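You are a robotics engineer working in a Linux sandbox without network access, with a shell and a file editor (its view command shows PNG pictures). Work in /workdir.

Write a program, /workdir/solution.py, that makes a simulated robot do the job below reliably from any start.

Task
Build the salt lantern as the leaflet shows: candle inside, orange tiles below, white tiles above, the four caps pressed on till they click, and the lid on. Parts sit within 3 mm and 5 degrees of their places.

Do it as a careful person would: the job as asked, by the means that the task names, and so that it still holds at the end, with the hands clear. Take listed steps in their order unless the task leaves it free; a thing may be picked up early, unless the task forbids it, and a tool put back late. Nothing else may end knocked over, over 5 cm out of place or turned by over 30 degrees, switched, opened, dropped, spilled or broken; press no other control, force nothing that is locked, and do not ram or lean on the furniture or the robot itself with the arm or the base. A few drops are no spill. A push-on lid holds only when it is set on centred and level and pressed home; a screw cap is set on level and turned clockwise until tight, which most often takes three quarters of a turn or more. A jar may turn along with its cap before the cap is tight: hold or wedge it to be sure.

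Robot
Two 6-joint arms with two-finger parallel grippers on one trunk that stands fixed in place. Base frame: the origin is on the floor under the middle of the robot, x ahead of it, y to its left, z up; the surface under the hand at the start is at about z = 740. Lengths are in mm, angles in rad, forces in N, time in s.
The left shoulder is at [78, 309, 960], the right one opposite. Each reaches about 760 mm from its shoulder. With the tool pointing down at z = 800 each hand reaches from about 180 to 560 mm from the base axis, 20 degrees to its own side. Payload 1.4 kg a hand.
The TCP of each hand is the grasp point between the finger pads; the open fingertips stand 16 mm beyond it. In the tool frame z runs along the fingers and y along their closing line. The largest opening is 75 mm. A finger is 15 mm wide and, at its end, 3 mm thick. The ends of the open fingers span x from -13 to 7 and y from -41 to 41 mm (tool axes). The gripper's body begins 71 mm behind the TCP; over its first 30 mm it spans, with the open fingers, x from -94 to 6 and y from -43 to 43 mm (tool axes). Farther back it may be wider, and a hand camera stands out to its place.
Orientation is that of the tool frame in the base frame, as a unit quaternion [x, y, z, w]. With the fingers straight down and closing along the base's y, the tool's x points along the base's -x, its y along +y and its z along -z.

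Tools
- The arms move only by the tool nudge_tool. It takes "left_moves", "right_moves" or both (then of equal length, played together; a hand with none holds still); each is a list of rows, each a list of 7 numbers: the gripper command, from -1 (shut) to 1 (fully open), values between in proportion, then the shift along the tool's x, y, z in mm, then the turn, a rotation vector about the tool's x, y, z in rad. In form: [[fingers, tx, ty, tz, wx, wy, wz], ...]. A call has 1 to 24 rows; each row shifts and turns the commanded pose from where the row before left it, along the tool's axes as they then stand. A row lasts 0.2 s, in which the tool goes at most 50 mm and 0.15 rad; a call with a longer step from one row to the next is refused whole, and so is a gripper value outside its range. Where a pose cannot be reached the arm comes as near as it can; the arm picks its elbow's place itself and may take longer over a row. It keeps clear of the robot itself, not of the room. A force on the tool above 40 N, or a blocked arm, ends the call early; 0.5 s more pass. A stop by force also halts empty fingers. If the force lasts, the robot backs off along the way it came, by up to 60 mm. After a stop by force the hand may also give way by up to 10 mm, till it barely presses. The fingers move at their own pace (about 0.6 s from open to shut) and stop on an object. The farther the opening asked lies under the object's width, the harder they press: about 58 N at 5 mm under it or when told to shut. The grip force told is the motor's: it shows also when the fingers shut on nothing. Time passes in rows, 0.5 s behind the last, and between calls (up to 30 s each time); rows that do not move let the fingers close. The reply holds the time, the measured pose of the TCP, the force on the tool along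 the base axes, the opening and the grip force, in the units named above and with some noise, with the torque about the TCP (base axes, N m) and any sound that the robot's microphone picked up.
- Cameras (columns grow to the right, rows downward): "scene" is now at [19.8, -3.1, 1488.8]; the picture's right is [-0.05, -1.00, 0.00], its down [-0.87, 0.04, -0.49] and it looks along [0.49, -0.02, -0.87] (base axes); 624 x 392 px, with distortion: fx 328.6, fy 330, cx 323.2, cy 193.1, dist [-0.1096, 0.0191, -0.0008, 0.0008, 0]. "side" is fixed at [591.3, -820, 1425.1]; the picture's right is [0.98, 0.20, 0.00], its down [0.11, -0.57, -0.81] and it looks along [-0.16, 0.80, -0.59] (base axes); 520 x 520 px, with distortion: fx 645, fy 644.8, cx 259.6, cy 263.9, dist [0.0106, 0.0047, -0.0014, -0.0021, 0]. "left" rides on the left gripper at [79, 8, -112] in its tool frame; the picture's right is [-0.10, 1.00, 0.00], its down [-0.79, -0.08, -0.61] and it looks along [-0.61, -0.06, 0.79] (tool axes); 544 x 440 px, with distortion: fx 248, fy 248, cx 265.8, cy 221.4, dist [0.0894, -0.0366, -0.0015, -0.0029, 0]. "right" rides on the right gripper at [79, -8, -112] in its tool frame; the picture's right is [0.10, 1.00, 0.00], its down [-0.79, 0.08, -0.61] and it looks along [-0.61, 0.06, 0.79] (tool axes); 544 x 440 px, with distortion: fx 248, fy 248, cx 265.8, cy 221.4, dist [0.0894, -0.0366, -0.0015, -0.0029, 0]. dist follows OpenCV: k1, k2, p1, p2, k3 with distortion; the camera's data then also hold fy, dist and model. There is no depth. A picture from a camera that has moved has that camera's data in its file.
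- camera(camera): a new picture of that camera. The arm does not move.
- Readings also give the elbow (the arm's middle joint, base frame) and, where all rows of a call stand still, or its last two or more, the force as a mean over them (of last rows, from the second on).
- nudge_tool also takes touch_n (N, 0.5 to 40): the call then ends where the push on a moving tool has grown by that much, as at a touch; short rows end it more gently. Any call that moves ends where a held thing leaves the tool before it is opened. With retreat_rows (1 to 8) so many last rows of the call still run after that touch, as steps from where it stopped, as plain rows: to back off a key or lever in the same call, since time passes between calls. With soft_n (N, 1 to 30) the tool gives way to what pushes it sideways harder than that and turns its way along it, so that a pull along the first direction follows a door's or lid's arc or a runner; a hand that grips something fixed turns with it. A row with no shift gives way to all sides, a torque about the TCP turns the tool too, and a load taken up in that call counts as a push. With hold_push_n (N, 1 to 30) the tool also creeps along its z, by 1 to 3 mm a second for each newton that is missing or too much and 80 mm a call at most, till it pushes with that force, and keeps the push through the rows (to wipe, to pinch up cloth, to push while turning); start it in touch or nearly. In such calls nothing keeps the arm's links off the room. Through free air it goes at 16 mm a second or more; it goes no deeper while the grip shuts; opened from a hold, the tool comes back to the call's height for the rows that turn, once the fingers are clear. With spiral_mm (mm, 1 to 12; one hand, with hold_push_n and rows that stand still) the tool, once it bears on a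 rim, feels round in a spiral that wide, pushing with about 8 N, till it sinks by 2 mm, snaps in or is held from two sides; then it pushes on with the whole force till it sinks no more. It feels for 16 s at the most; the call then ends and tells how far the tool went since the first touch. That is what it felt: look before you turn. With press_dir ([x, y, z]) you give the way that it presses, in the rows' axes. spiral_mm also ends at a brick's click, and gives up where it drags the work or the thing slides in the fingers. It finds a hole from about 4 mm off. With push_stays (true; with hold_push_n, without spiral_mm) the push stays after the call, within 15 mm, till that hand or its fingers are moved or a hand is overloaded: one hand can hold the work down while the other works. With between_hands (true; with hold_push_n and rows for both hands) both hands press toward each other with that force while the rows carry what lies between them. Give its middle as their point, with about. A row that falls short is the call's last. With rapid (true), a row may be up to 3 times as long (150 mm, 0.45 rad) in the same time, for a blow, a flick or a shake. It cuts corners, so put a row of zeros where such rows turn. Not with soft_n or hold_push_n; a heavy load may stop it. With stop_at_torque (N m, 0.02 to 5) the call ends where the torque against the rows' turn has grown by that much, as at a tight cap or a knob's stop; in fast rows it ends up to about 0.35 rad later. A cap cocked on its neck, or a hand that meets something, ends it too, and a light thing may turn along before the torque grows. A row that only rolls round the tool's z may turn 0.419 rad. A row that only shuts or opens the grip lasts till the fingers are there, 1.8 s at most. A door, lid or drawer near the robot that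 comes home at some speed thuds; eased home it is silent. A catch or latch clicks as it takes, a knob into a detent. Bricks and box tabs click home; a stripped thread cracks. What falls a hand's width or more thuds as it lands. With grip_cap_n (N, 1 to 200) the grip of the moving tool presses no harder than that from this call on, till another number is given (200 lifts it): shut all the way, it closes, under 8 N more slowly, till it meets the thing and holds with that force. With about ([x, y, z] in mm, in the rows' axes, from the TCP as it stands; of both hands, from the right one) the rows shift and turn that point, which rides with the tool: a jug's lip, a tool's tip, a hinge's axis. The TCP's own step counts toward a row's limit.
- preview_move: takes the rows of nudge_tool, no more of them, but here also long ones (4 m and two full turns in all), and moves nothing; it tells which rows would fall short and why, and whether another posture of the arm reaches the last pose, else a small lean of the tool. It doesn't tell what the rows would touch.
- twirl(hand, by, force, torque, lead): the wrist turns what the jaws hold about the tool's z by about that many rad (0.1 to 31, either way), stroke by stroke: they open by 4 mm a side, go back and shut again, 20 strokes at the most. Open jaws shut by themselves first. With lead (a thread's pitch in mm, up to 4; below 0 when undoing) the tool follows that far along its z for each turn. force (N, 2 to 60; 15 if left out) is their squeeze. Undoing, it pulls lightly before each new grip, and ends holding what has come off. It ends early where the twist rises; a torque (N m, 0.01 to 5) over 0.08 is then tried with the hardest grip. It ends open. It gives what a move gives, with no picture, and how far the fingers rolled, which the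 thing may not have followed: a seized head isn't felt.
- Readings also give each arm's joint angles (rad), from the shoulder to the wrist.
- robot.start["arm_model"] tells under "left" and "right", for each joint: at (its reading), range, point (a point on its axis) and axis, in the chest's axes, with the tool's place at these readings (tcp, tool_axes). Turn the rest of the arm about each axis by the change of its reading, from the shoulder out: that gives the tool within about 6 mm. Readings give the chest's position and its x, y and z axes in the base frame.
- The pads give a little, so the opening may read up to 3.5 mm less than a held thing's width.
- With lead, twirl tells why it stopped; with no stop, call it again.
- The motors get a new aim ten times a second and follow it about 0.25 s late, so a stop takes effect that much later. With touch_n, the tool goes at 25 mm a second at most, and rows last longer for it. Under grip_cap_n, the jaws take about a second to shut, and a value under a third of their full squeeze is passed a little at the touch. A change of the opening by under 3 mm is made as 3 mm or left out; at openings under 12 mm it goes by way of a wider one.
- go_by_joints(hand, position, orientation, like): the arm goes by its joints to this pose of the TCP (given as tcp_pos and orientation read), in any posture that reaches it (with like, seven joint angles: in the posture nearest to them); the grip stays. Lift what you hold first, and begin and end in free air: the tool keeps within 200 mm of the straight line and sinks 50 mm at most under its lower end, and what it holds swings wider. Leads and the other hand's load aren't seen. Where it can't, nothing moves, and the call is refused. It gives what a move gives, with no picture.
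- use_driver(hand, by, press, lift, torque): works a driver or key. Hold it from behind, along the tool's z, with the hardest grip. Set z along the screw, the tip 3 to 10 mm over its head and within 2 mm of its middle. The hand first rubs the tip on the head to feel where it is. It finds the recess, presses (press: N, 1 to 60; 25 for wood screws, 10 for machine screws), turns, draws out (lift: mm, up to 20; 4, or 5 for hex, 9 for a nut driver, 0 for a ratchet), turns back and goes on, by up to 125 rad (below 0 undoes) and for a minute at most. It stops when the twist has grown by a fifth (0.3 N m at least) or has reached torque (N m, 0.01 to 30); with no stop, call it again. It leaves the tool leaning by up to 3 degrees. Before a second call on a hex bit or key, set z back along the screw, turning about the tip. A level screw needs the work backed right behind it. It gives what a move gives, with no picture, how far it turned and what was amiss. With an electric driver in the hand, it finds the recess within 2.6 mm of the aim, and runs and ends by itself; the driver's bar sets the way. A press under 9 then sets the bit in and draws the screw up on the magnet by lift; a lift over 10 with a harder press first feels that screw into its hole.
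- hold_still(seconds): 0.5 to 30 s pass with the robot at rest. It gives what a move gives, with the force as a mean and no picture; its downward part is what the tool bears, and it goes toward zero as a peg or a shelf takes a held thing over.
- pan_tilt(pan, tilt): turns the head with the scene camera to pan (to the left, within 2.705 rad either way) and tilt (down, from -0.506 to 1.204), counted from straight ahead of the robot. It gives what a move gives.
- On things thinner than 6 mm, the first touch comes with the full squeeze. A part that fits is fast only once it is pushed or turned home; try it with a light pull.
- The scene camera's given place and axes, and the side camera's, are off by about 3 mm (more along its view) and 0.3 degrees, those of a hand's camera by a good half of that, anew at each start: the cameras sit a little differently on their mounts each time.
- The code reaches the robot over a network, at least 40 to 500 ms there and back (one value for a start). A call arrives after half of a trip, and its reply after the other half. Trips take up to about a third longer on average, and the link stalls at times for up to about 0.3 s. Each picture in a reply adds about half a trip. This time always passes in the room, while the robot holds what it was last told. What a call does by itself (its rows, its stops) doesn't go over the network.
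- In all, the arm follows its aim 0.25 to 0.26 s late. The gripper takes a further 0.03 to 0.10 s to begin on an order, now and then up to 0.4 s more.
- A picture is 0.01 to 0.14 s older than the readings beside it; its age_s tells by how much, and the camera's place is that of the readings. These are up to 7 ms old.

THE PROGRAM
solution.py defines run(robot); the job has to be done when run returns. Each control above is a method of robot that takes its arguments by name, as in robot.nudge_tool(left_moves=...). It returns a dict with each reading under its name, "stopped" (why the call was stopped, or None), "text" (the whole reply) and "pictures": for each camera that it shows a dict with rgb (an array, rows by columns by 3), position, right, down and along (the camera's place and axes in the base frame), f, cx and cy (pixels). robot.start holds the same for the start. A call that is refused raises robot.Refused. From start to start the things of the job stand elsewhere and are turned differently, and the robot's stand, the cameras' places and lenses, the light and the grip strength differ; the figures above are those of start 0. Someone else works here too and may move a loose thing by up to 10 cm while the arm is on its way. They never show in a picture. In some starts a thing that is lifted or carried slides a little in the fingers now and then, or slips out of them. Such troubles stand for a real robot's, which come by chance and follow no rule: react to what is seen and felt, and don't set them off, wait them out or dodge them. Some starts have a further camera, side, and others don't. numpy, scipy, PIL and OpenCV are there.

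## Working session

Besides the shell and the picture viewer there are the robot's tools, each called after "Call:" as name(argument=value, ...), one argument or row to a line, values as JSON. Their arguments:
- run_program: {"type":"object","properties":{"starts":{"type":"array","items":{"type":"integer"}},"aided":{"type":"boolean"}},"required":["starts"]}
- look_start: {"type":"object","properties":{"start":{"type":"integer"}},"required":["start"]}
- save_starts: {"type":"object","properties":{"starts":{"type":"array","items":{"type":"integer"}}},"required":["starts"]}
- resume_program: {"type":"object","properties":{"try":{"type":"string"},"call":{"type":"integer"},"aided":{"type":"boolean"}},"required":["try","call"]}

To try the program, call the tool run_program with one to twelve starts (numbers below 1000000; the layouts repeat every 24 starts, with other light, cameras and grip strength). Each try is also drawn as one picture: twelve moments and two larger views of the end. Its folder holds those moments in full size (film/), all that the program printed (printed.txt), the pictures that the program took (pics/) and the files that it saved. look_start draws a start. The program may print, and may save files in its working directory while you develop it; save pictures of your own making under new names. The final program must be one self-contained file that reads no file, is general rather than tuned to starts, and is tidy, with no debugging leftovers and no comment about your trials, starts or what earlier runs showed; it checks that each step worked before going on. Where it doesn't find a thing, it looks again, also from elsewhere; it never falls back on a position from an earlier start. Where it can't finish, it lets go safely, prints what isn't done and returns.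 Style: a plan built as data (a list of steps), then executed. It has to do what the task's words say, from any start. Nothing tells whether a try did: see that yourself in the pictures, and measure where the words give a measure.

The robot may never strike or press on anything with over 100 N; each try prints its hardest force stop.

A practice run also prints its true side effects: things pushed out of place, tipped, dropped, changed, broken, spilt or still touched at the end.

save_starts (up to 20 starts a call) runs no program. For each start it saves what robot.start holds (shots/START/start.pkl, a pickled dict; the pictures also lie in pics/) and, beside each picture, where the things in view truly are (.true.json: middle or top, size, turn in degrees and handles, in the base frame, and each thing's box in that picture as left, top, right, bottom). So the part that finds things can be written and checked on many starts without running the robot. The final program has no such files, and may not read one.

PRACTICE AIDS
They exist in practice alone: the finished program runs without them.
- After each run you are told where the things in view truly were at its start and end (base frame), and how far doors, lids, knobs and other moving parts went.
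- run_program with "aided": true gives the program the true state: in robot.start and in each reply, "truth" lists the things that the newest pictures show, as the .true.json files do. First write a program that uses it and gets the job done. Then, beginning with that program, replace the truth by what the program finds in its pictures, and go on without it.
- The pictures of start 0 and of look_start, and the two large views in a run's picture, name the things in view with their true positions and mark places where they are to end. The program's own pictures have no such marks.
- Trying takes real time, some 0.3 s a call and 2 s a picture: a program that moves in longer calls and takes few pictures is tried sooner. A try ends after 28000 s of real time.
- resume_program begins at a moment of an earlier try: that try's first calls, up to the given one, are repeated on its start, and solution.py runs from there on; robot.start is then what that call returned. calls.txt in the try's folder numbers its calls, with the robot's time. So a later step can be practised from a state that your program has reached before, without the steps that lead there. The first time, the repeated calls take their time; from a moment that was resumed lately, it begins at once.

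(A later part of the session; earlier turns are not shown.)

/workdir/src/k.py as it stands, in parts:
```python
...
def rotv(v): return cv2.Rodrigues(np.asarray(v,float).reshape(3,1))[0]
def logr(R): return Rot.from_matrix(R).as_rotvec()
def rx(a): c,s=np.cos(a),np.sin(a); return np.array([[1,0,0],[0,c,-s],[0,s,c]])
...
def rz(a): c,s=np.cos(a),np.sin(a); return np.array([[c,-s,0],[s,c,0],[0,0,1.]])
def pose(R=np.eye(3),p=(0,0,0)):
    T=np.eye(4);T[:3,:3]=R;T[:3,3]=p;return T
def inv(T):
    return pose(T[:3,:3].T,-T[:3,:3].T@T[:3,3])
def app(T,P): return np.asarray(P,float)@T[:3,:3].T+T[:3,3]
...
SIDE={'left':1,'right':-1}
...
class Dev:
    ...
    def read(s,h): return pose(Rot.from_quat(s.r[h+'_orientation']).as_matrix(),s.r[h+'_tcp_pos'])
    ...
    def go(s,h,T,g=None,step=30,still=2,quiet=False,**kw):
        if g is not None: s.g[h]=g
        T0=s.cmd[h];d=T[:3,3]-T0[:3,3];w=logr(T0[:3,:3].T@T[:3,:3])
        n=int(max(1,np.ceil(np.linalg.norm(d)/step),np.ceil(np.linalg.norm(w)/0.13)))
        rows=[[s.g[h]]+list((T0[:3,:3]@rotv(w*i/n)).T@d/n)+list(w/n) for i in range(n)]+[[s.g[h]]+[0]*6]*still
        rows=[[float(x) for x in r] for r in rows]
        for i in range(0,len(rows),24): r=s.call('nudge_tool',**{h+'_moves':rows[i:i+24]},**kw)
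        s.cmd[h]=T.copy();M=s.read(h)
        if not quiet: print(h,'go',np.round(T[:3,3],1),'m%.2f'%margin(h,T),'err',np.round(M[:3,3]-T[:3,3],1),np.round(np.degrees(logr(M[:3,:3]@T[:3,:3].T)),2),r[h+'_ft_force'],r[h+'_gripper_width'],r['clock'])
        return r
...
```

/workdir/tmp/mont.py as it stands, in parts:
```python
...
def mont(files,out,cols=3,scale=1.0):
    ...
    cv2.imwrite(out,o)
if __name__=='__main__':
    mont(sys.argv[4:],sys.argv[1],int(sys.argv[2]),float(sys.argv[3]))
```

View /workdir/tmp/a.png

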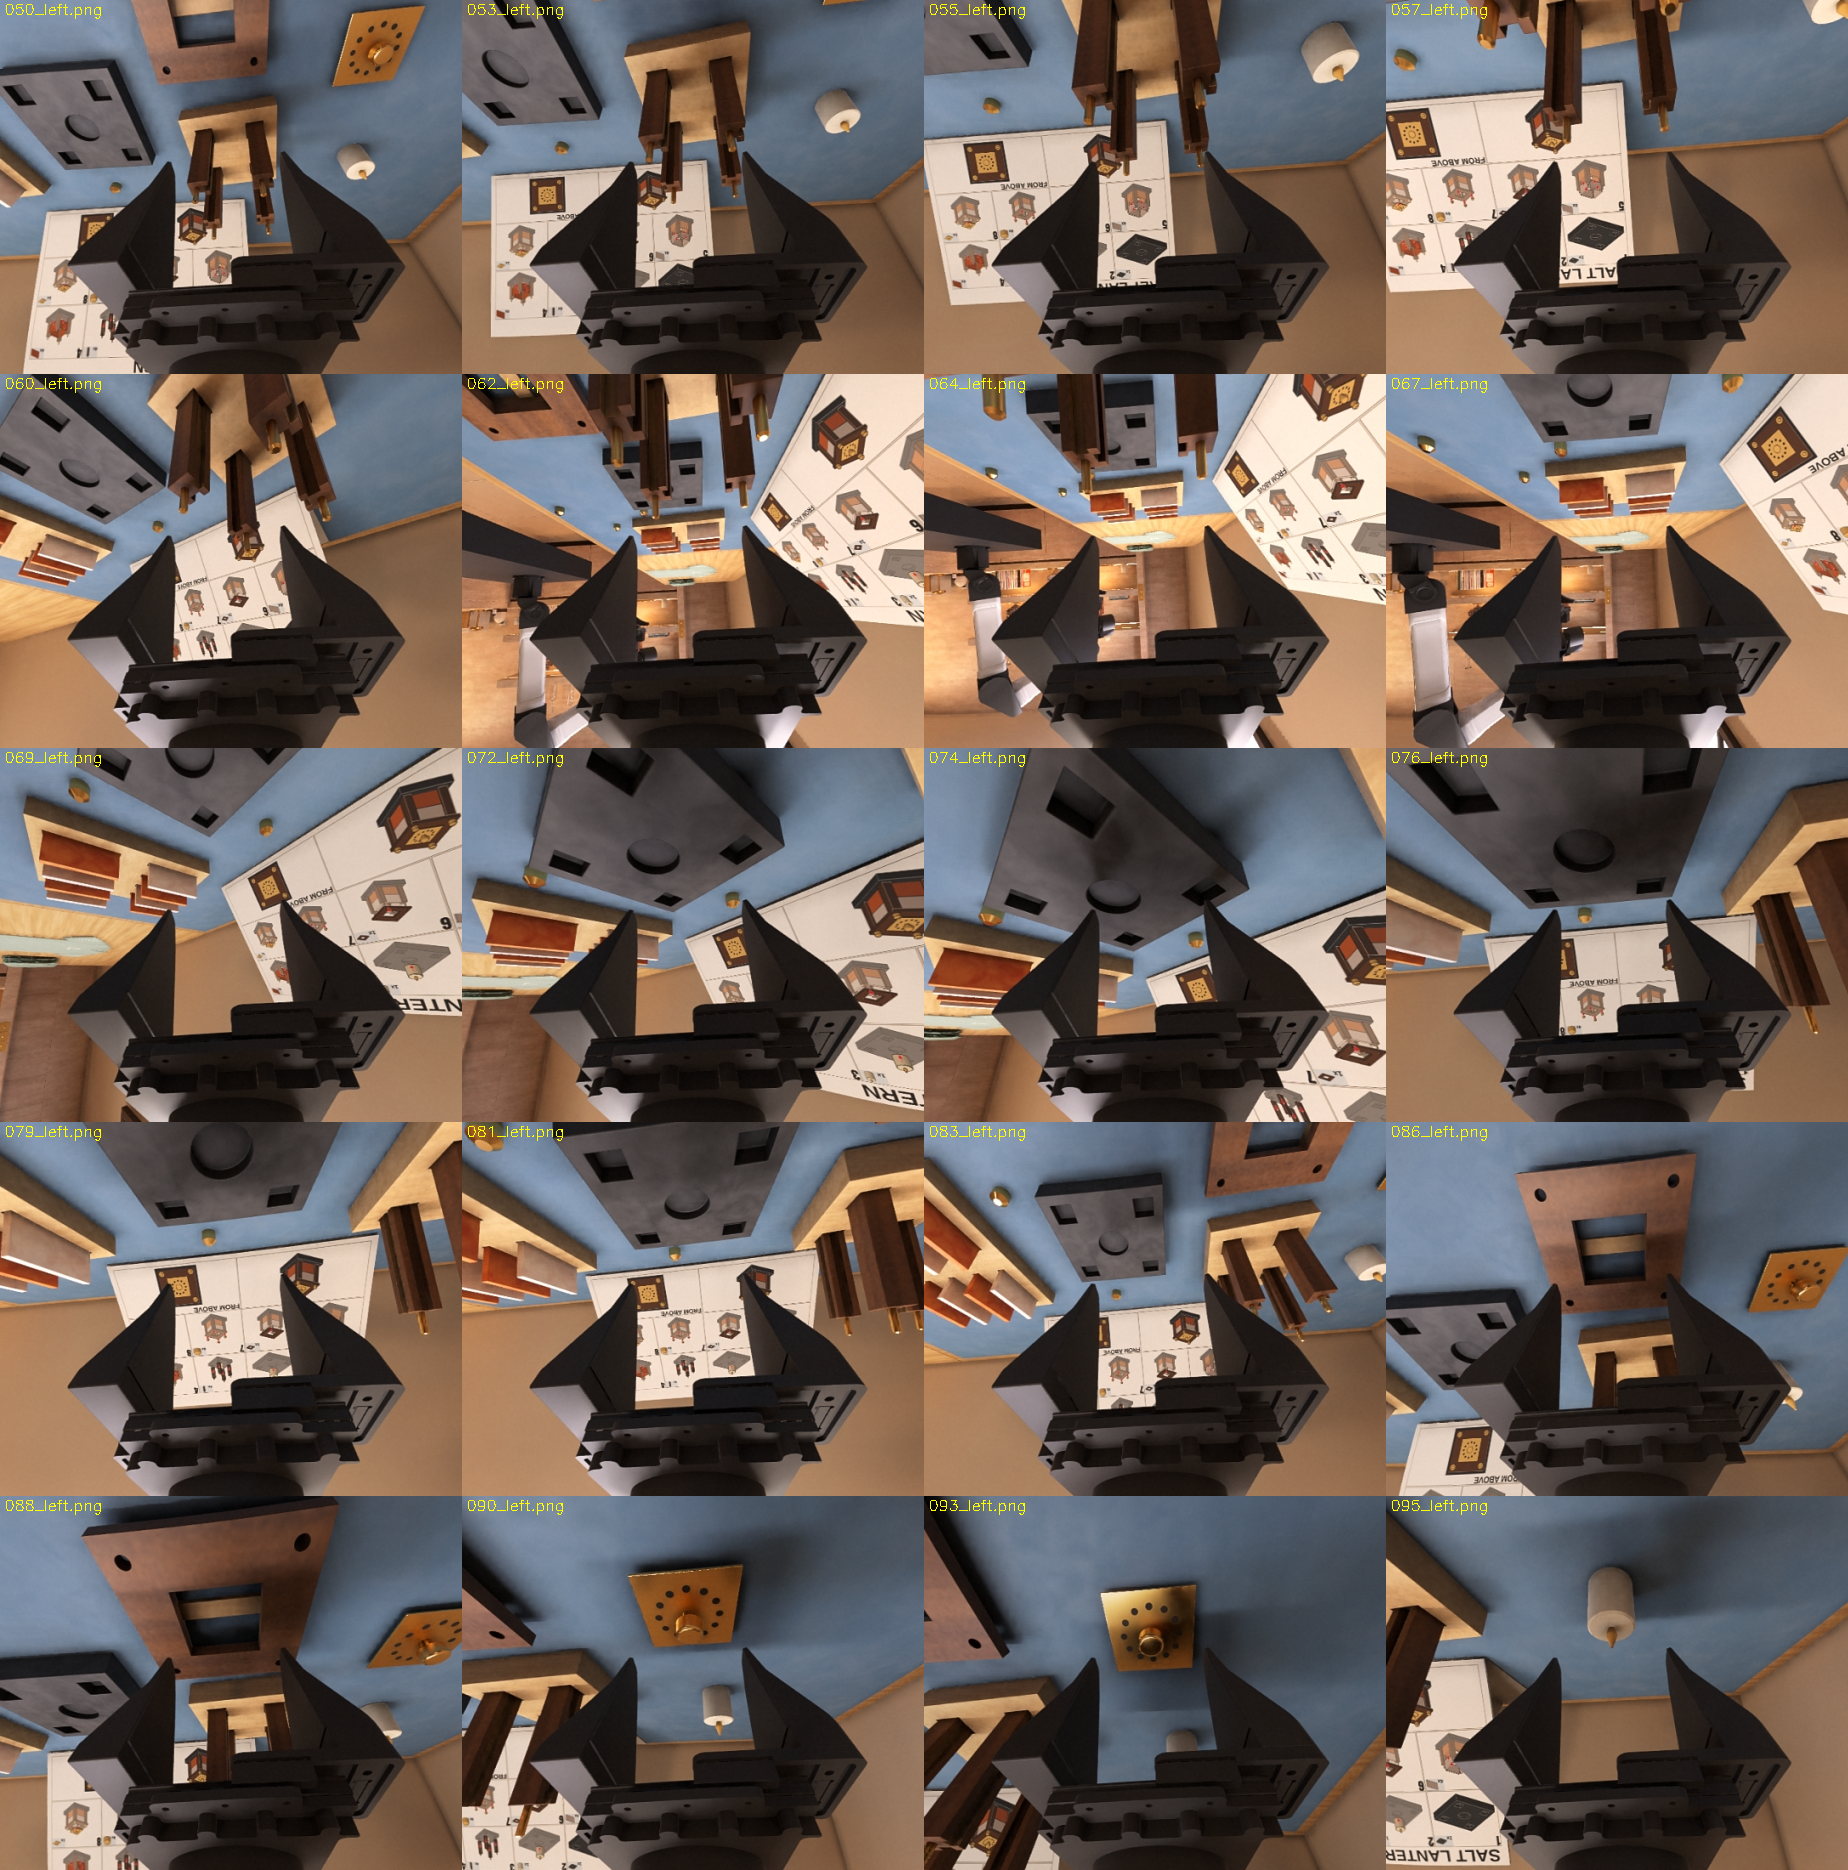

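```bash
cd /workdir; python3 - <<'E'
import cv2,numpy as np,sys
sys.path.insert(0,'tmp');from mont import mont
P='runs/005_start0/pics/'
def g(f,x0,y0,x1,y1,gam=0.6):
    im=cv2.imread(P+f)[y0:y1,x0:x1][::-1,::-1]; return (255*(im/255.)**gam).astype(np.uint8)
mont([g('055_left.png',160,0,380,220),g('060_left.png',180,0,400,220),g('064_left.png',140,0,360,220),g('074_left.png',70,0,290,220)],'tmp/a.png',2,4)
mont([g('062_left.png',330,20,544,300,1),g('069_left.png',250,0,544,280,1),g('055_left.png',0,130,300,400,1),g('053_left.png',20,190,320,400,1)],'tmp/b.png',2,3)
E
```

```text
(no output)
```

View /workdir/tmp/a.png

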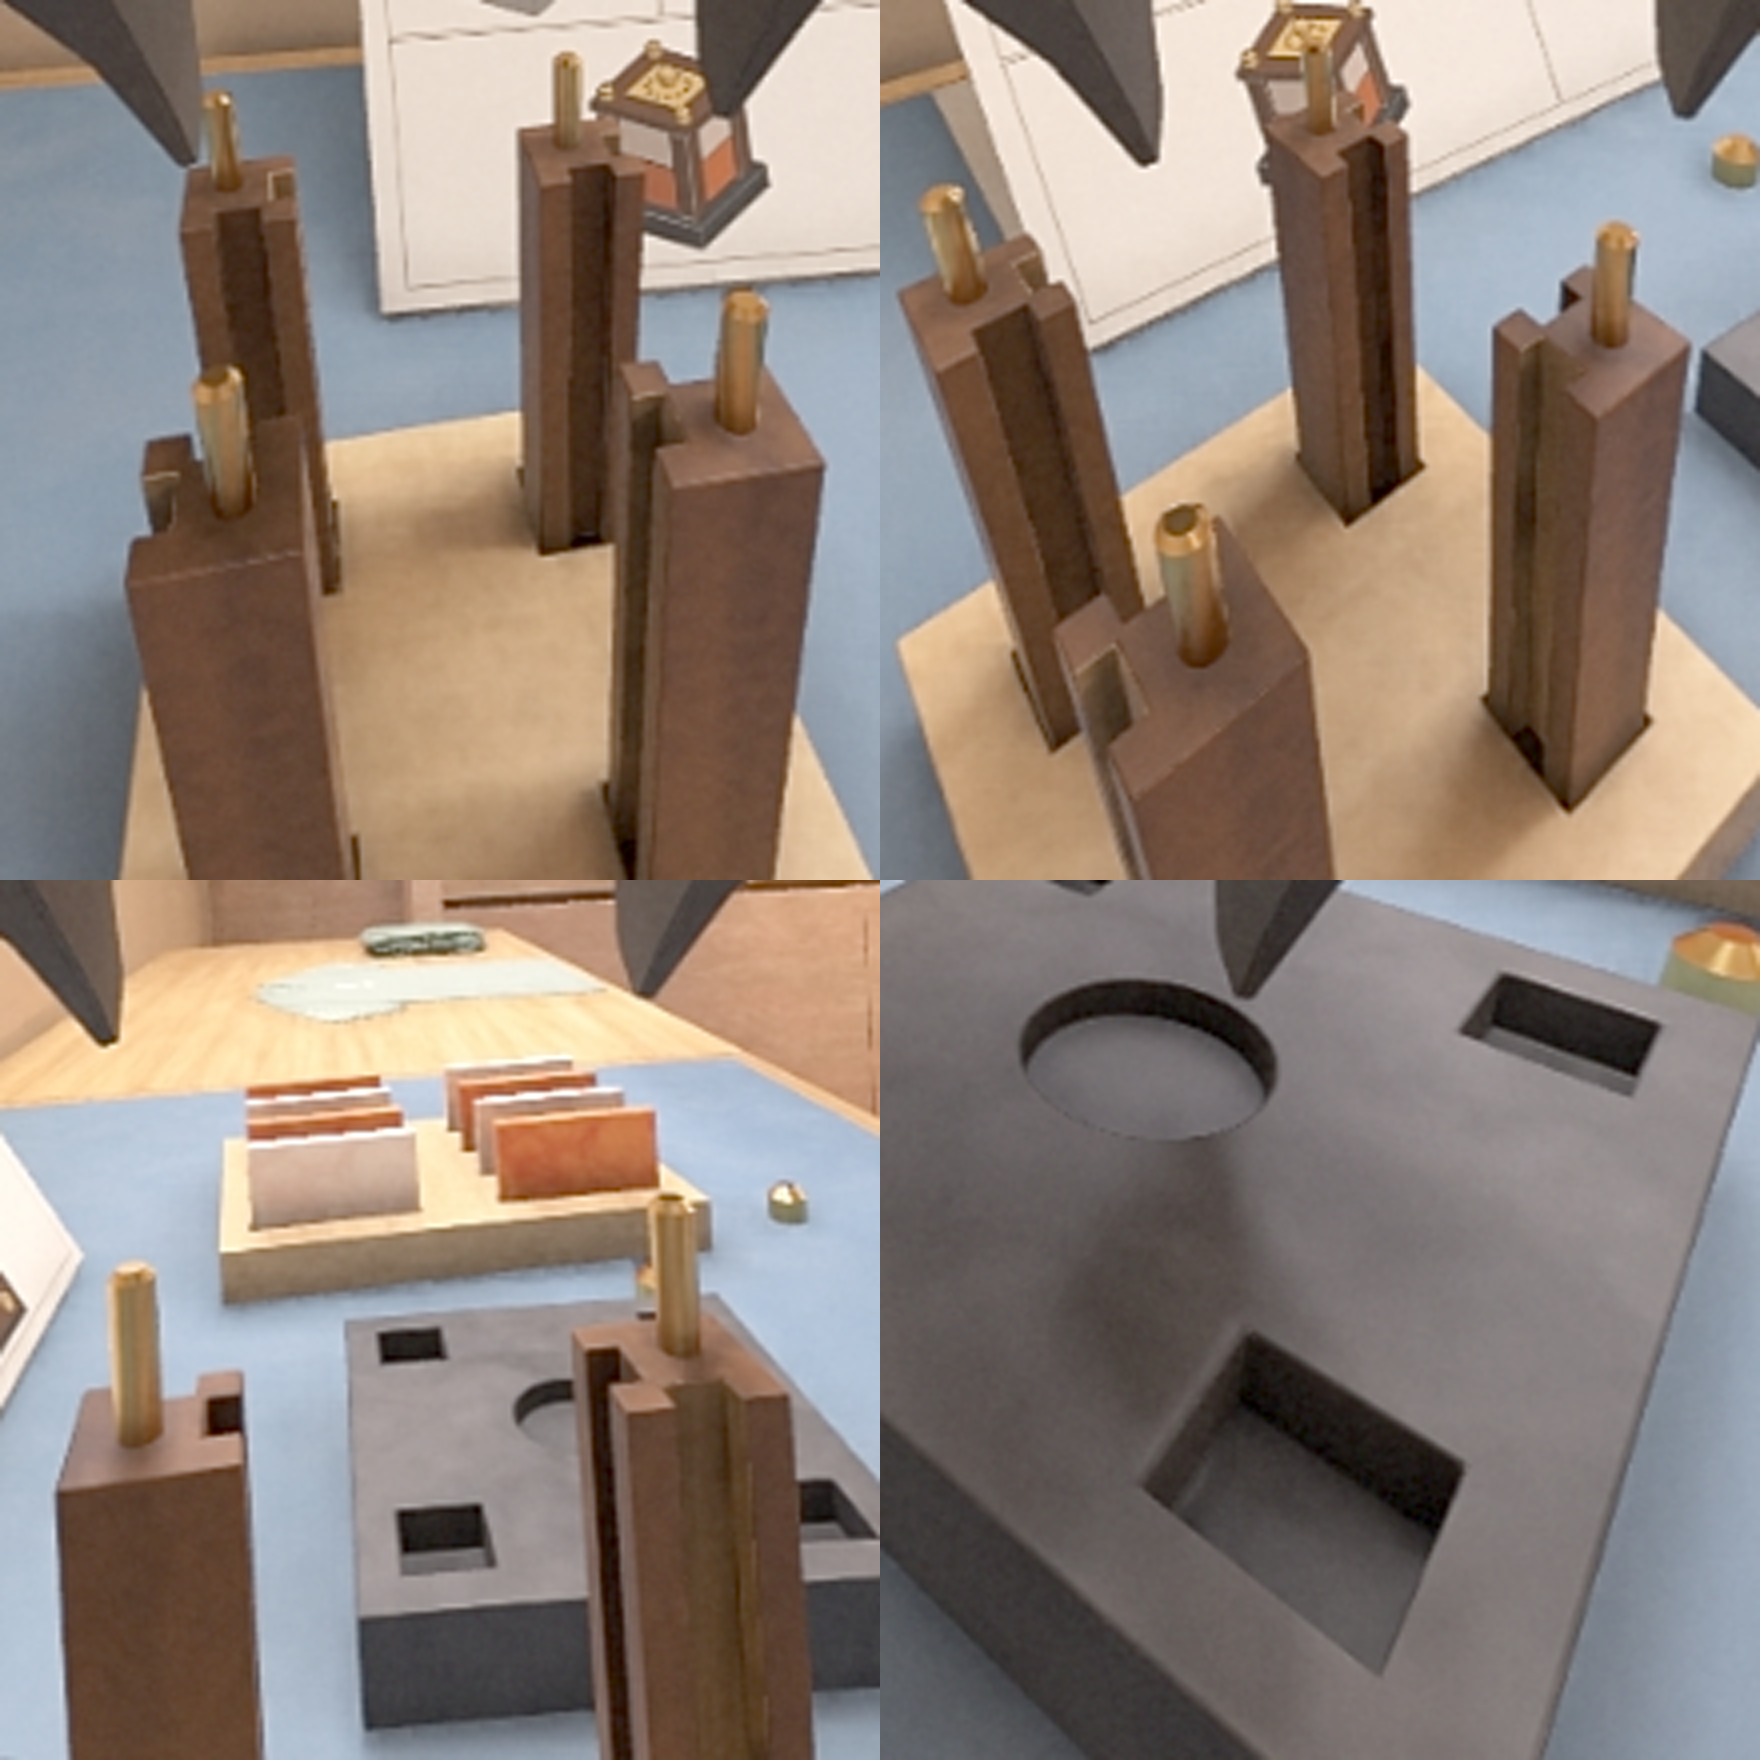

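View /workdir/tmp/b.png

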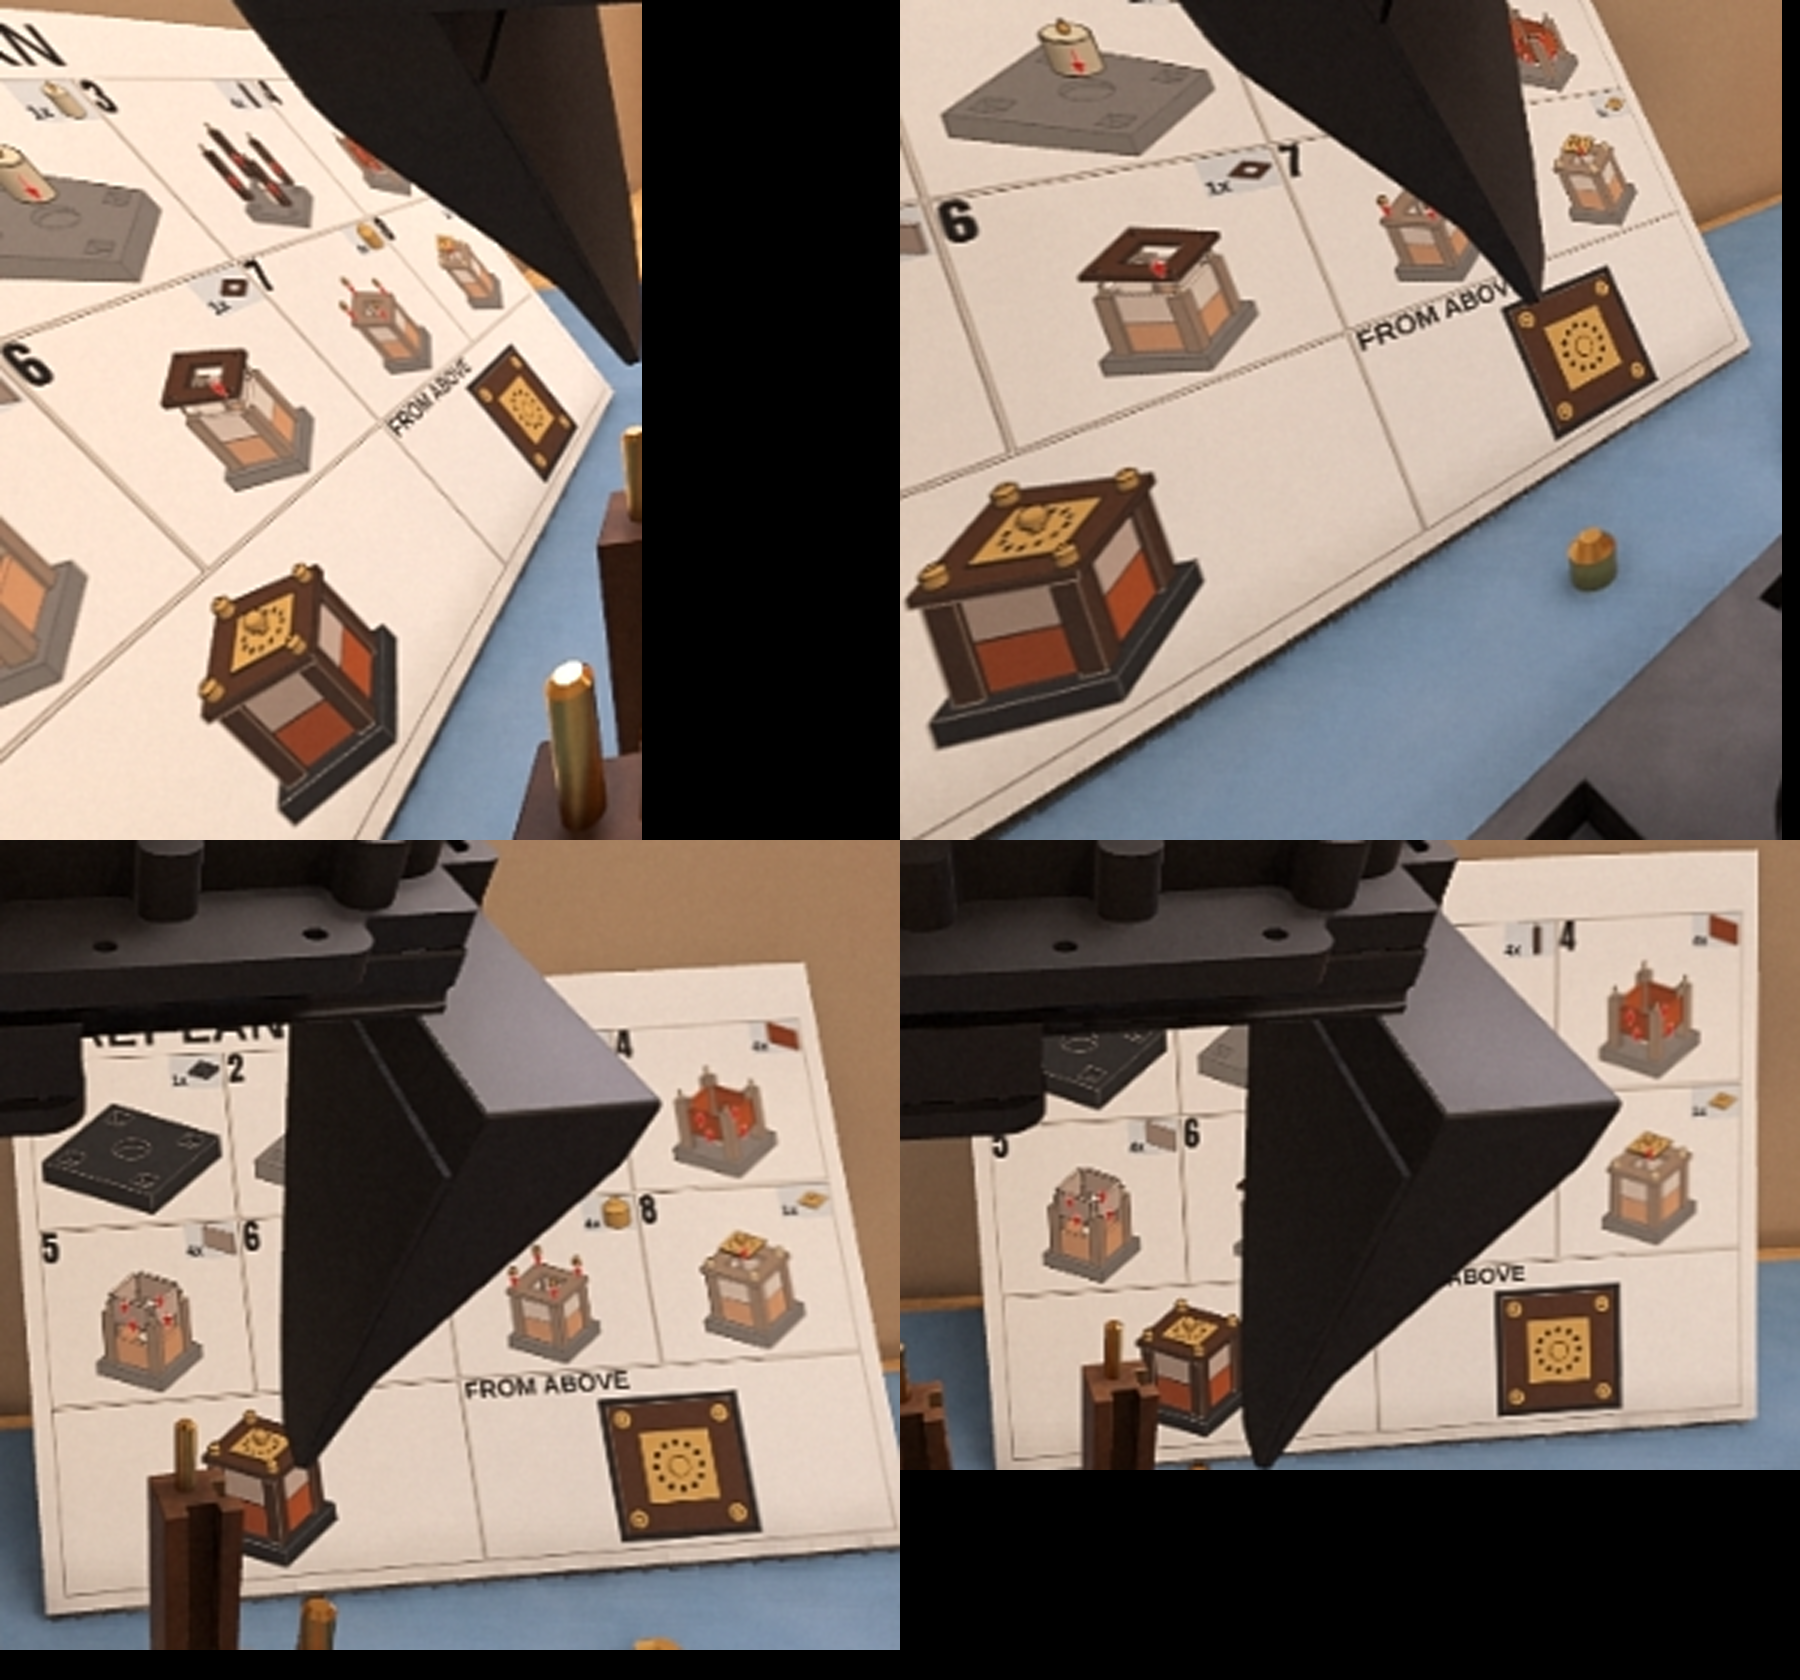

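```bash
cd /workdir; cat > src/v0.py <<'E'
from scipy.spatial import cKDTree
class View:
    def __init__(s,pic):
        s.rgb=pic['rgb'];s.T=pose(np.array([pic['right'],pic['down'],pic['along']]).T,pic['position'])
        u,_,vt=np.linalg.svd(s.T[:3,:3]);s.T[:3,:3]=u@vt
        s.f=np.array([pic['f'],pic.get('fy',pic['f'])]);s.c=np.array([pic['cx'],pic['cy']],float);s.k=np.array(pic.get('dist',np.zeros(5)),float)
        s.im=cv2.GaussianBlur(s.rgb.astype(np.float32),(0,0),0.6)
        s.H,s.W=s.rgb.shape[:2];s.mask=np.ones((s.H,s.W),bool)
    def proj(s,Pc):
        z=np.maximum(Pc[...,2],1.);x=np.clip(Pc[...,0]/z,-1.5,1.5);y=np.clip(Pc[...,1]/z,-1.5,1.5);r=np.minimum(x*x+y*y,2.2);k=s.k
        g=1+r*(k[0]+r*(k[1]+r*k[4]))
        return np.stack([x*g+2*k[2]*x*y+k[3]*(r+2*x*x),y*g+k[2]*(r+2*y*y)+2*k[3]*x*y],-1)*s.f+s.c
    def ray(s,uv):
        K=np.array([[s.f[0],0,s.c[0]],[0,s.f[1],s.c[1]],[0,0,1]])
        p=cv2.undistortPointsIter(np.asarray(uv,float).reshape(-1,1,2),K,s.k,None,None,(3,30,1e-6)).reshape(-1,2)
        return np.c_[p,np.ones(len(p))]
    def onplane(s,uv,z,T=None):
        T=s.T if T is None else T
        d=s.ray(uv)@T[:3,:3].T
        return T[:3,3]+d*((z-T[2,3])/d[:,2])[:,None]
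E
python3 - <<'E'
import sys;sys.path.insert(0,'src')
exec(open('src/k.py').read());exec(open('src/v0.py').read())
np.set_printoptions(precision=1,suppress=True)
S=pickle.load(open('shots/0/start.pkl','rb'))
v=View(S['pictures']['side'])
def f(l,z): return v.onplane((np.array(l)+.5)/3-.5+[100,150],z)
print('base top',f([[461,397],[710,427],[681,598],[406,561]],762),'bot',f([[678,631],[406,597]],740))
print('sock',f([[474,410],[518,416],[514,437],[468,432],[620,544],[666,550],[662,576],[614,569]],762))
print('holder',f([[607,226],[817,237],[820,358],[594,344]],765),f([[816,396],[593,380]],740))
print('rack',f([[285,689],[780,729],[787,1053],[204,997]],762),f([[784,1089],[208,1034]],740))
print('frame',f([[356,218],[549,237],[517,351],[304,330],[391,250],[488,259],[474,313],[372,302],[371,231],[524,246],[496,335],[333,318]],765))
print('leaf',f([[935,330],[941,888]],740))
E
```

```text
base top [[ 411.1   27.4  762. ]
 [ 551.6   27.7  762. ]
 [ 551.4 -111.6  762. ]
 [ 411.7 -111.8  762. ]] bot [[ 551.3 -112.2  740. ]
 [ 411.9 -114.8  740. ]]
sock [[420.7  17.2 762. ]
 [445.8  16.6 762. ]
 [447.   -2.2 762. ]
 [421.4  -2.8 762. ]
 [516.2 -77.9 762. ]
 [539.8 -77.8 762. ]
 [540.2 -97.5 762. ]
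 [515.8 -97.1 762. ]]
holder [[466.6 217.  765. ]
 [598.4 230.1 765. ]
 [607.5 100.3 765. ]
 [477.6  88.5 765. ]] [[608.   97.  740. ]
 [478.1  86.9 740. ]]
rack [[ 376.2 -209.4  762. ]
 [ 605.8 -189.3  762. ]
 [ 620.7 -357.9  762. ]
 [ 391.1 -377.7  762. ]] [[ 621.7 -359.   740. ]
 [ 391.4 -379.4  740. ]]
frame [[307.7 194.9 765. ]
 [432.6 197.  765. ]
 [434.8  72.9 765. ]
 [308.2  69.  765. ]
 [338.4 162.8 765. ]
 [399.7 164.7 765. ]
 [402.8 105.7 765. ]
 [340.5 105.  765. ]
 [320.8 181.8 765. ]
 [418.9 183.6 765. ]
 [419.9  86.2 765. ]
 [321.8  84.2 765. ]]
leaf [[ 675.4  178.   740. ]
 [ 681.8 -247.8  740. ]]
```

```bash
cd /workdir; cat > tmp/ba.py <<'E'
import sys;sys.path.insert(0,'src')
exec(open('src/k.py').read());exec(open('src/v0.py').read())
from scipy.optimize import least_squares
from scipy.ndimage import map_coordinates
np.set_printoptions(precision=2,suppress=True,linewidth=170)
DIM=dict(bw=70,bh=22,sp=47,sw=12,sd=10,rr=20,rd=6,hw=65,hh=25,pw=11,ph=118,pz=13,gw=5,gd=5,po=2,pr=3,pt=138,rl=115,rw=85,rh=22,tl=40,tw=4,tt=63,fw=63,fo=30,fh=49,fr=4,ft=25,fb=14,lw=35,lt=14,lb=12,kr=10,kt=30,cr=19,ct=44,qr=9,qs=10,qt=17,qr2=4,ld=22,ldr=2.5)
def loop(xy,z): 
    P=np.c_[np.array(xy,float),np.full(len(xy),z)];return np.stack([P,np.roll(P,-1,0)],1)
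def rect(a,b,x=0,y=0): return [(x-a,y-b),(x+a,y-b),(x+a,y+b),(x-a,y+b)]
def circ(r,x=0,y=0,n=24): 
    t=np.arange(n)*2*np.pi/n;r=r*(1+(np.pi/n)**2/3);return np.c_[x+r*np.cos(t),y+r*np.sin(t)]
def vert(xy,z0,z1): return np.array([[(x,y,z0),(x,y,z1)] for x,y in xy],float)
def sil(r,z0,z1,eye,x=0,y=0):
    d=eye[:2]-(x,y);a=np.arctan2(d[1],d[0]);b=np.arccos(min(1,r/np.linalg.norm(d)))
    return vert([(x+r*np.cos(a+s*b),y+r*np.sin(a+s*b)) for s in (1,-1)],z0,z1)
def box(a,b,z0,z1,x=0,y=0): return ('b',np.array([x-a,y-b,z0]),np.array([x+a,y+b,z1]))
def cyl(r,z0,z1,x=0,y=0): return ('c',np.array([x,y,r,z0,z1]))
C4=[(1,1),(-1,1),(-1,-1),(1,-1)]
def shape(kind,d,eye):
    g=type('o',(),d)
    if kind=='base':
        E=[loop(rect(g.bw,g.bw),g.bh),loop(rect(g.bw,g.bw),0),vert(rect(g.bw,g.bw),0,g.bh),loop(circ(g.rr),g.bh)]+[loop(rect(g.sw,g.sw,a*g.sp,b*g.sp),g.bh) for a,b in C4]
        E+=[loop(circ(g.rr),g.bh-g.rd)]+[loop(rect(g.sw,g.sw,a*g.sp,b*g.sp),g.bh-g.sd) for a,b in C4]
        i=g.sp-g.sw;o=g.sp+g.sw;w=(g.bw-o)/2
        S=[box(g.bw,g.bw,0,g.bh-g.sd)]+[box(w,g.bw,0,g.bh,s*(o+w)) for s in(1,-1)]+[box(g.bw,w,0,g.bh,0,s*(o+w)) for s in(1,-1)]+[box(i,(g.bw-g.rr)/2,0,g.bh,0,s*(g.bw+g.rr)/2) for s in(1,-1)]+[box((g.bw-g.rr)/2,i,0,g.bh,s*(g.bw+g.rr)/2) for s in(1,-1)]+[box(3,3,0,g.bh,a*17.3,b*17.3) for a,b in C4]
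    if kind=='holder': E=[loop(rect(g.hw,g.hw),g.hh),loop(rect(g.hw,g.hw),0),vert(rect(g.hw,g.hw),0,g.hh)];S=[box(g.hw,g.hw,0,g.hh)]
    if kind=='rack': E=[loop(rect(g.rl,g.rw),g.rh),loop(rect(g.rl,g.rw),0),vert(rect(g.rl,g.rw),0,g.rh)];S=[box(g.rl,g.rw,0,g.rh)]
    if kind=='post':
        w,a,b=g.pw,g.gw,g.pw-g.gd
        xy=[(-w,-w),(w,-w),(w,-a),(b,-a),(b,a),(w,a),(w,w),(a,w),(a,b),(-a,b),(-a,w),(-w,w)]
        E=[loop(xy,g.pz+g.ph),vert(xy,g.pz,g.pz+g.ph),sil(g.pr,g.pz+g.ph,g.pz+g.pt-1,eye,-g.po,-g.po),loop(circ(g.pr-.8,-g.po,-g.po,8),g.pz+g.pt)]
        S=[('b',np.array([x0,y0,g.pz]),np.array([x1,y1,g.pz+g.ph])) for x0,y0,x1,y1 in[(-w,-w,b,b),(-w,-w,w,-a),(-w,-w,-a,w),(a,a,w,w)]]+[cyl(g.pr,0,g.pz+g.pt,-g.po,-g.po)]
    if kind=='tile': E=[loop(rect(g.tl,g.tw),g.tt),vert(rect(g.tl,g.tw),11,g.tt)];S=[box(g.tl,g.tw,11,g.tt)]
    if kind=='frame':
        E=[loop(rect(w,w),z) for w in(g.fw,g.fo) for z in(g.ft,g.fb)]+[loop(circ(g.fr,a*g.fh,b*g.fh,12),g.ft) for a,b in C4]
        m=(g.fw+g.fo)/2;w=(g.fw-g.fo)/2
        S=[box(w,g.fw,g.fb,g.ft,s*m) for s in(1,-1)]+[box(g.fw,w,g.fb,g.ft,0,s*m) for s in(1,-1)]
    if kind=='lid':
        E=[loop(rect(g.lw,g.lw),g.lt),sil(g.kr,g.lt+3,g.kt-2,eye),loop(circ(g.kr-1),g.kt)]+[loop(circ(g.ldr,g.ld*np.cos(t),g.ld*np.sin(t),8),g.lt) for t in np.arange(12)*np.pi/6];S=[box(g.lw,g.lw,g.lb,g.lt),cyl(g.kr,g.lt,g.kt)]
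    if kind=='candle': E=[loop(circ(g.cr),0),loop(circ(g.cr),g.ct),sil(g.cr,0,g.ct,eye)];S=[cyl(g.cr,0,g.ct),cyl(4,0,60)]
    if kind=='cap': E=[loop(circ(g.qr,n=16),0),loop(circ(g.qr,n=16),g.qs),sil(g.qr,0,g.qs,eye),loop(circ(g.qr2,n=12),g.qt)];S=[cyl(g.qr,0,g.qs),cyl(g.qr2,0,g.qt),cyl(6.5,0,13.5)]
    return np.concatenate(E),S
def hidden(P,eye,S,e=0.12):
    d=P-eye;L=np.linalg.norm(d,axis=1);d=d/L[:,None];hid=np.zeros(len(P),bool);di=1/np.where(abs(d)<1e-9,1e-9,d)
    for s in S:
        if s[0]=='b':
            a=(s[1]+e-eye)*di;b=(s[2]-e-eye)*di;t0=np.minimum(a,b).max(1);t1=np.maximum(a,b).min(1)
        else:
            x,y,r,z0,z1=s[1];o=eye[:2]-(x,y);A=(d[:,:2]**2).sum(1)+1e-12;B=d[:,:2]@o;q=B*B-A*(o@o-(r-2*e)**2);sq=np.sqrt(np.maximum(q,0))
            a=(z0+e-eye[2])*di[:,2];b=(z1-e-eye[2])*di[:,2];t0=np.maximum((-B-sq)/A,np.minimum(a,b));t1=np.minimum((-B+sq)/A,np.maximum(a,b))
        hid|=(t0<t1)&(t0<L)&(t1>0)
    return hid
def opose(o): return pose(rz(np.radians(o[2])),[o[0],o[1],740])
def samples(v,T,objs,d,gap=3):
    out=[];eyes=[];Ss=[]
    for k,(kind,o) in enumerate(objs):
        To=opose(o);eye=app(inv(To),T[:3,3]);E,S=shape(kind,d,eye);Ss.append((To,eye,S))
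        Ec=app(inv(T)@To,E);uv=v.proj(Ec);n=np.clip(np.round(np.linalg.norm(uv[:,1]-uv[:,0],axis=1)/gap),1,150).astype(int)
        ei=np.repeat(np.arange(len(E)),n);t=(np.arange(n.sum())-np.repeat(np.cumsum(n)-n,n)+.5)/n[ei]
        D=E[ei,1]-E[ei,0];P=E[ei,0]+D*t[:,None];out.append((np.full(len(t),k),ei,t,app(To,P),D@To[:3,:3].T))
    k,ei,t,P,D=[np.concatenate(x) for x in zip(*out)]
    Pc=app(inv(T),P);uv=v.proj(Pc);ok=(Pc[:,2]>30)&(uv[:,0]>4)&(uv[:,0]<v.W-5)&(uv[:,1]>4)&(uv[:,1]<v.H-5)
    ok[ok]=v.mask[uv[ok,1].astype(int),uv[ok,0].astype(int)]
    for To,eye,S in Ss: ok[ok]=~hidden(app(inv(To),P[ok]),eye,S)
    k,ei,t,P,D,uv=[x[ok] for x in(k,ei,t,P,D,uv)]
    tg=v.proj(app(inv(T),P+D*1e-3))-uv;tg/=np.linalg.norm(tg,axis=1)[:,None]+1e-12;N=tg[:,::-1]*[1,-1]
    pr=cKDTree(uv).query_pairs(4,output_type='ndarray');a,b=pr.T
    off=abs(((uv[a]-uv[b])*N[a]).sum(1));bad=((k[a]!=k[b])|(ei[a]!=ei[b]))&(abs((N[a]*N[b]).sum(1))>.8)&(off>.5)&(off<2.8)&(off>0.3*np.linalg.norm(uv[a]-uv[b],axis=1))
    ok=np.ones(len(k),bool);ok[a[bad]]=False;ok[b[bad]]=False
    return [x[ok] for x in(k,ei,t,P,uv,N)]
def profile(v,uv,N,R,st=.5):
    s=np.arange(-R-1,R+1.01,st);tg=N[:,::-1]*[1,-1];acc=0
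    for o in(-1,0,1):
        X=(uv[:,None]+N[:,None]*s[None,:,None]+tg[:,None]*o).astype(np.float32);acc=acc+cv2.remap(v.im,X[...,0],X[...,1],cv2.INTER_CUBIC,borderMode=cv2.BORDER_REPLICATE)/3
    g=np.linalg.norm(acc[:,2:]-acc[:,:-2],axis=2)/(2*st);lum=acc[:,1:-1].mean(2)
    return s[1:-1],g,g/(12+lum*.35)
def search(v,uv,N,R):
    s,g,c=profile(v,uv,N,R)
    pk=(g[:,1:-1]>=g[:,2:])&(g[:,1:-1]>g[:,:-2]);sc=np.where(pk,np.minimum(c[:,1:-1],.6)*np.exp(-.5*(s[1:-1]/(R*.7))**2),0)
    j=sc.argmax(1)+1;i=np.arange(len(j));a,b,cc=g[i,j-1],g[i,j],g[i,j+1]
    off=s[j]+.25*(a-cc)/np.minimum(a-2*b+cc,-1e-6)
    return off,np.where(sc.max(1)>0.05,np.minimum(c[i,j]/.3,1),0)
def draw(v,T,objs,d,sc=2):
    im=cv2.resize((255*(v.rgb[...,::-1]/255.)**.7).astype(np.uint8),None,fx=sc,fy=sc,interpolation=cv2.INTER_CUBIC)
    for u in samples(v,T,objs,d)[4]: 
        x,y=np.round((u+.5)*sc-.5).astype(int); im[y,x]=(0,255,0)
    return im
def perturb(T,x): return T@pose(rotv(x[3:]),x[:3])
def fitcam(v,T,objs,d,Rs=(14,10,7,5,3,2)):
    for R in Rs:
        k,ei,t,P,uv,N=samples(v,T,objs,d);off,w=search(v,uv,N,R);tar=(uv*N).sum(1)+off
        f=lambda x:np.r_[w*((v.proj(app(inv(perturb(T,x)),P))*N).sum(1)-tar),x[:3]/30,x[3:]*5]
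        T=perturb(T,least_squares(f,np.zeros(6),loss='cauchy',f_scale=R/5,x_scale=[1,1,1,.005,.005,.005]).x)
    r=abs(off[w>0]);return T,np.mean(r<.7),len(r)
def gmask(h):
    m=np.ones((440,544),np.uint8)
    p=np.array([[70,440],[75,305],[195,185],[210,190],[212,330],[268,330],[268,300],[335,300],[326,175],[340,175],[485,305],[480,440]])
    if h=='right': p=np.c_[532-p[:,0]+3,p[:,1]]
    cv2.fillPoly(m,[p],0);return cv2.erode(m,np.ones((9,9)))>0
def place(o,x,y,a=0): p=app(opose(o),[x,y,0]);return [p[0],p[1],o[2]+a]
H=[535,153.5,5];Rk=[497.4,-286.2,5.2]
objs=[('base',[481.5,-42,0]),('holder',H),('rack',Rk),('frame',[368,134,1]),('lid',[424,318,0]),('candle',[574,345,0])]+[('post',place(H,a*35,b*35,90+90*a)) for a,b in C4]+[('tile',place(Rk,a*60,b)) for a in(1,-1) for b in(-60,-20,20,60)]
if __name__=='__main__':
    sys.path.insert(0,'tmp');from mont import mont
    L=pickle.load(open('runs/005_start0/log.pkl','rb'));V=[];ims=[]
    for n,kw,r in L:
        if n=='nudge_tool': last=r
        if n=='camera':
            h=kw['camera'];v=View(r['pictures'][h]);v.h=h;v.last=last
            if h in SIDE: v.mask=gmask(h)
            best=None
            for a in (0,-2,2,-4,4):
                piv=pose(p=[0,0,150]);T0=v.T@piv@pose(rx(np.radians(a)))@inv(piv)
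                res=fitcam(v,T0,objs,DIM)
                if best is None or res[1]>best[1]: best=res
                if h not in SIDE or best[1]>.6: break
            v.Tt=best[0];E=inv(v.T)@v.Tt
            print(len(V),h,round(best[1],2),best[2],v.Tt[:3,3]-v.T[:3,3],np.degrees(logr(E[:3,:3])),flush=True);V.append(v);ims.append(draw(v,v.Tt,objs,DIM,1))
    pickle.dump(V,open('tmp/V.pkl','wb'));mont(ims[:16],'tmp/a.png',4,1);mont(ims[16:],'tmp/b.png',4,1)
E
time python3 tmp/ba.py
```

```text
0 left 0.62 1430 [7.15 0.79 4.89] [ 1.9   0.2  -0.86]
1 left 0.64 873 [-2.85 -2.53 -9.55] [-0.52  0.67 -0.45]
2 left 0.66 777 [3.23 0.79 3.81] [ 1.86 -0.43 -0.46]
3 left 0.72 580 [1.75 0.59 2.76] [ 1.3  -0.16 -0.8 ]
4 left 0.64 1284 [2.56 0.48 2.52] [ 1.39 -0.05 -1.26]
5 left 0.61 850 [ 5.49 -3.33  0.09] [ 0.33 -0.27 -3.12]
6 left 0.72 788 [-2.5   2.04  4.86] [ 0.92  0.53 -1.07]
7 left 0.73 360 [ 0.59  0.48 -5.56] [-0.2   0.04 -1.81]
8 left 0.63 531 [ 5.93  7.75 -3.85] [ 1.2  -0.84 -1.98]
9 left 0.66 578 [ 3.56  0.83 -3.93] [ 1.3  -0.52 -0.97]
10 left 0.63 700 [ 3.82  1.55 -3.66] [ 1.3  -0.31 -1.39]
11 left 0.61 1085 [ 3.91  0.39 -4.24] [1.27 1.06 0.26]
12 left 0.49 816 [ -0.35  21.85 -16.94] [-4.85 -2.88 -1.21]
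13 left 0.66 1370 [ 3.11  1.25 -5.95] [1.16 0.61 0.8 ]
14 left 0.72 1465 [3.01 0.67 0.51] [1.32 0.54 0.09]
15 left 0.59 765 [ 7.54 -5.4   3.2 ] [1.9  1.65 0.09]
16 left 0.66 1042 [ 2.92 -3.34  2.76] [1.28 1.95 0.33]
17 left 0.58 811 [ 5.86 -2.18  6.91] [ 1.81 -0.4  -0.32]
18 left 0.62 842 [ 6.37 -3.7   5.54] [ 1.16  0.6  -0.85]
19 left 0.79 317 [ 3.6  -2.19  4.46] [ 1.86 -0.32 -0.88]
20 left 0.66 678 [  3.76 -11.39   4.65] [ 0.01  0.34 -1.55]
21 right 0.67 1227 [ 2.14 -9.9   0.88] [-0.06  3.19 -0.54]
22 right 0.65 1009 [ -0.69 -10.44   2.14] [-0.06  3.29 -1.05]
23 right 0.56 620 [ 2.86 -9.    3.03] [ 0.93  3.43 -0.98]
24 right 0.61 881 [ 7.67 -5.29 -4.39] [-0.15  3.17 -1.11]
25 right 0.48 1236 [2.4  2.58 1.71] [ 2.15  0.63 -2.21]
26 right 0.57 711 [10.95  4.33  3.23] [ 1.85  3.09 -1.6 ]
27 right 0.58 1065 [ 9.57 -4.3  -5.32] [-0.43  3.05 -0.65]
28 right 0.69 70 [ 3.71 -4.19 -2.46] [ 0.53  1.13 -0.86]
29 right 0.51 972 [ 3.46 -1.92 -8.26] [-1.84  0.6   1.63]
30 right 0.61 610 [12.13  1.69 -1.49] [ 1.89  0.01 -0.83]
31 scene 0.73 573 [10.37 -8.59  4.29] [-1.01 -0.43  0.07]
32 side 0.77 1409 [-0.7  -0.32 -1.41] [ 0.07 -0.04 -0.11]
real	0m20.496s
user	0m19.463s
sys	0m0.687s
```

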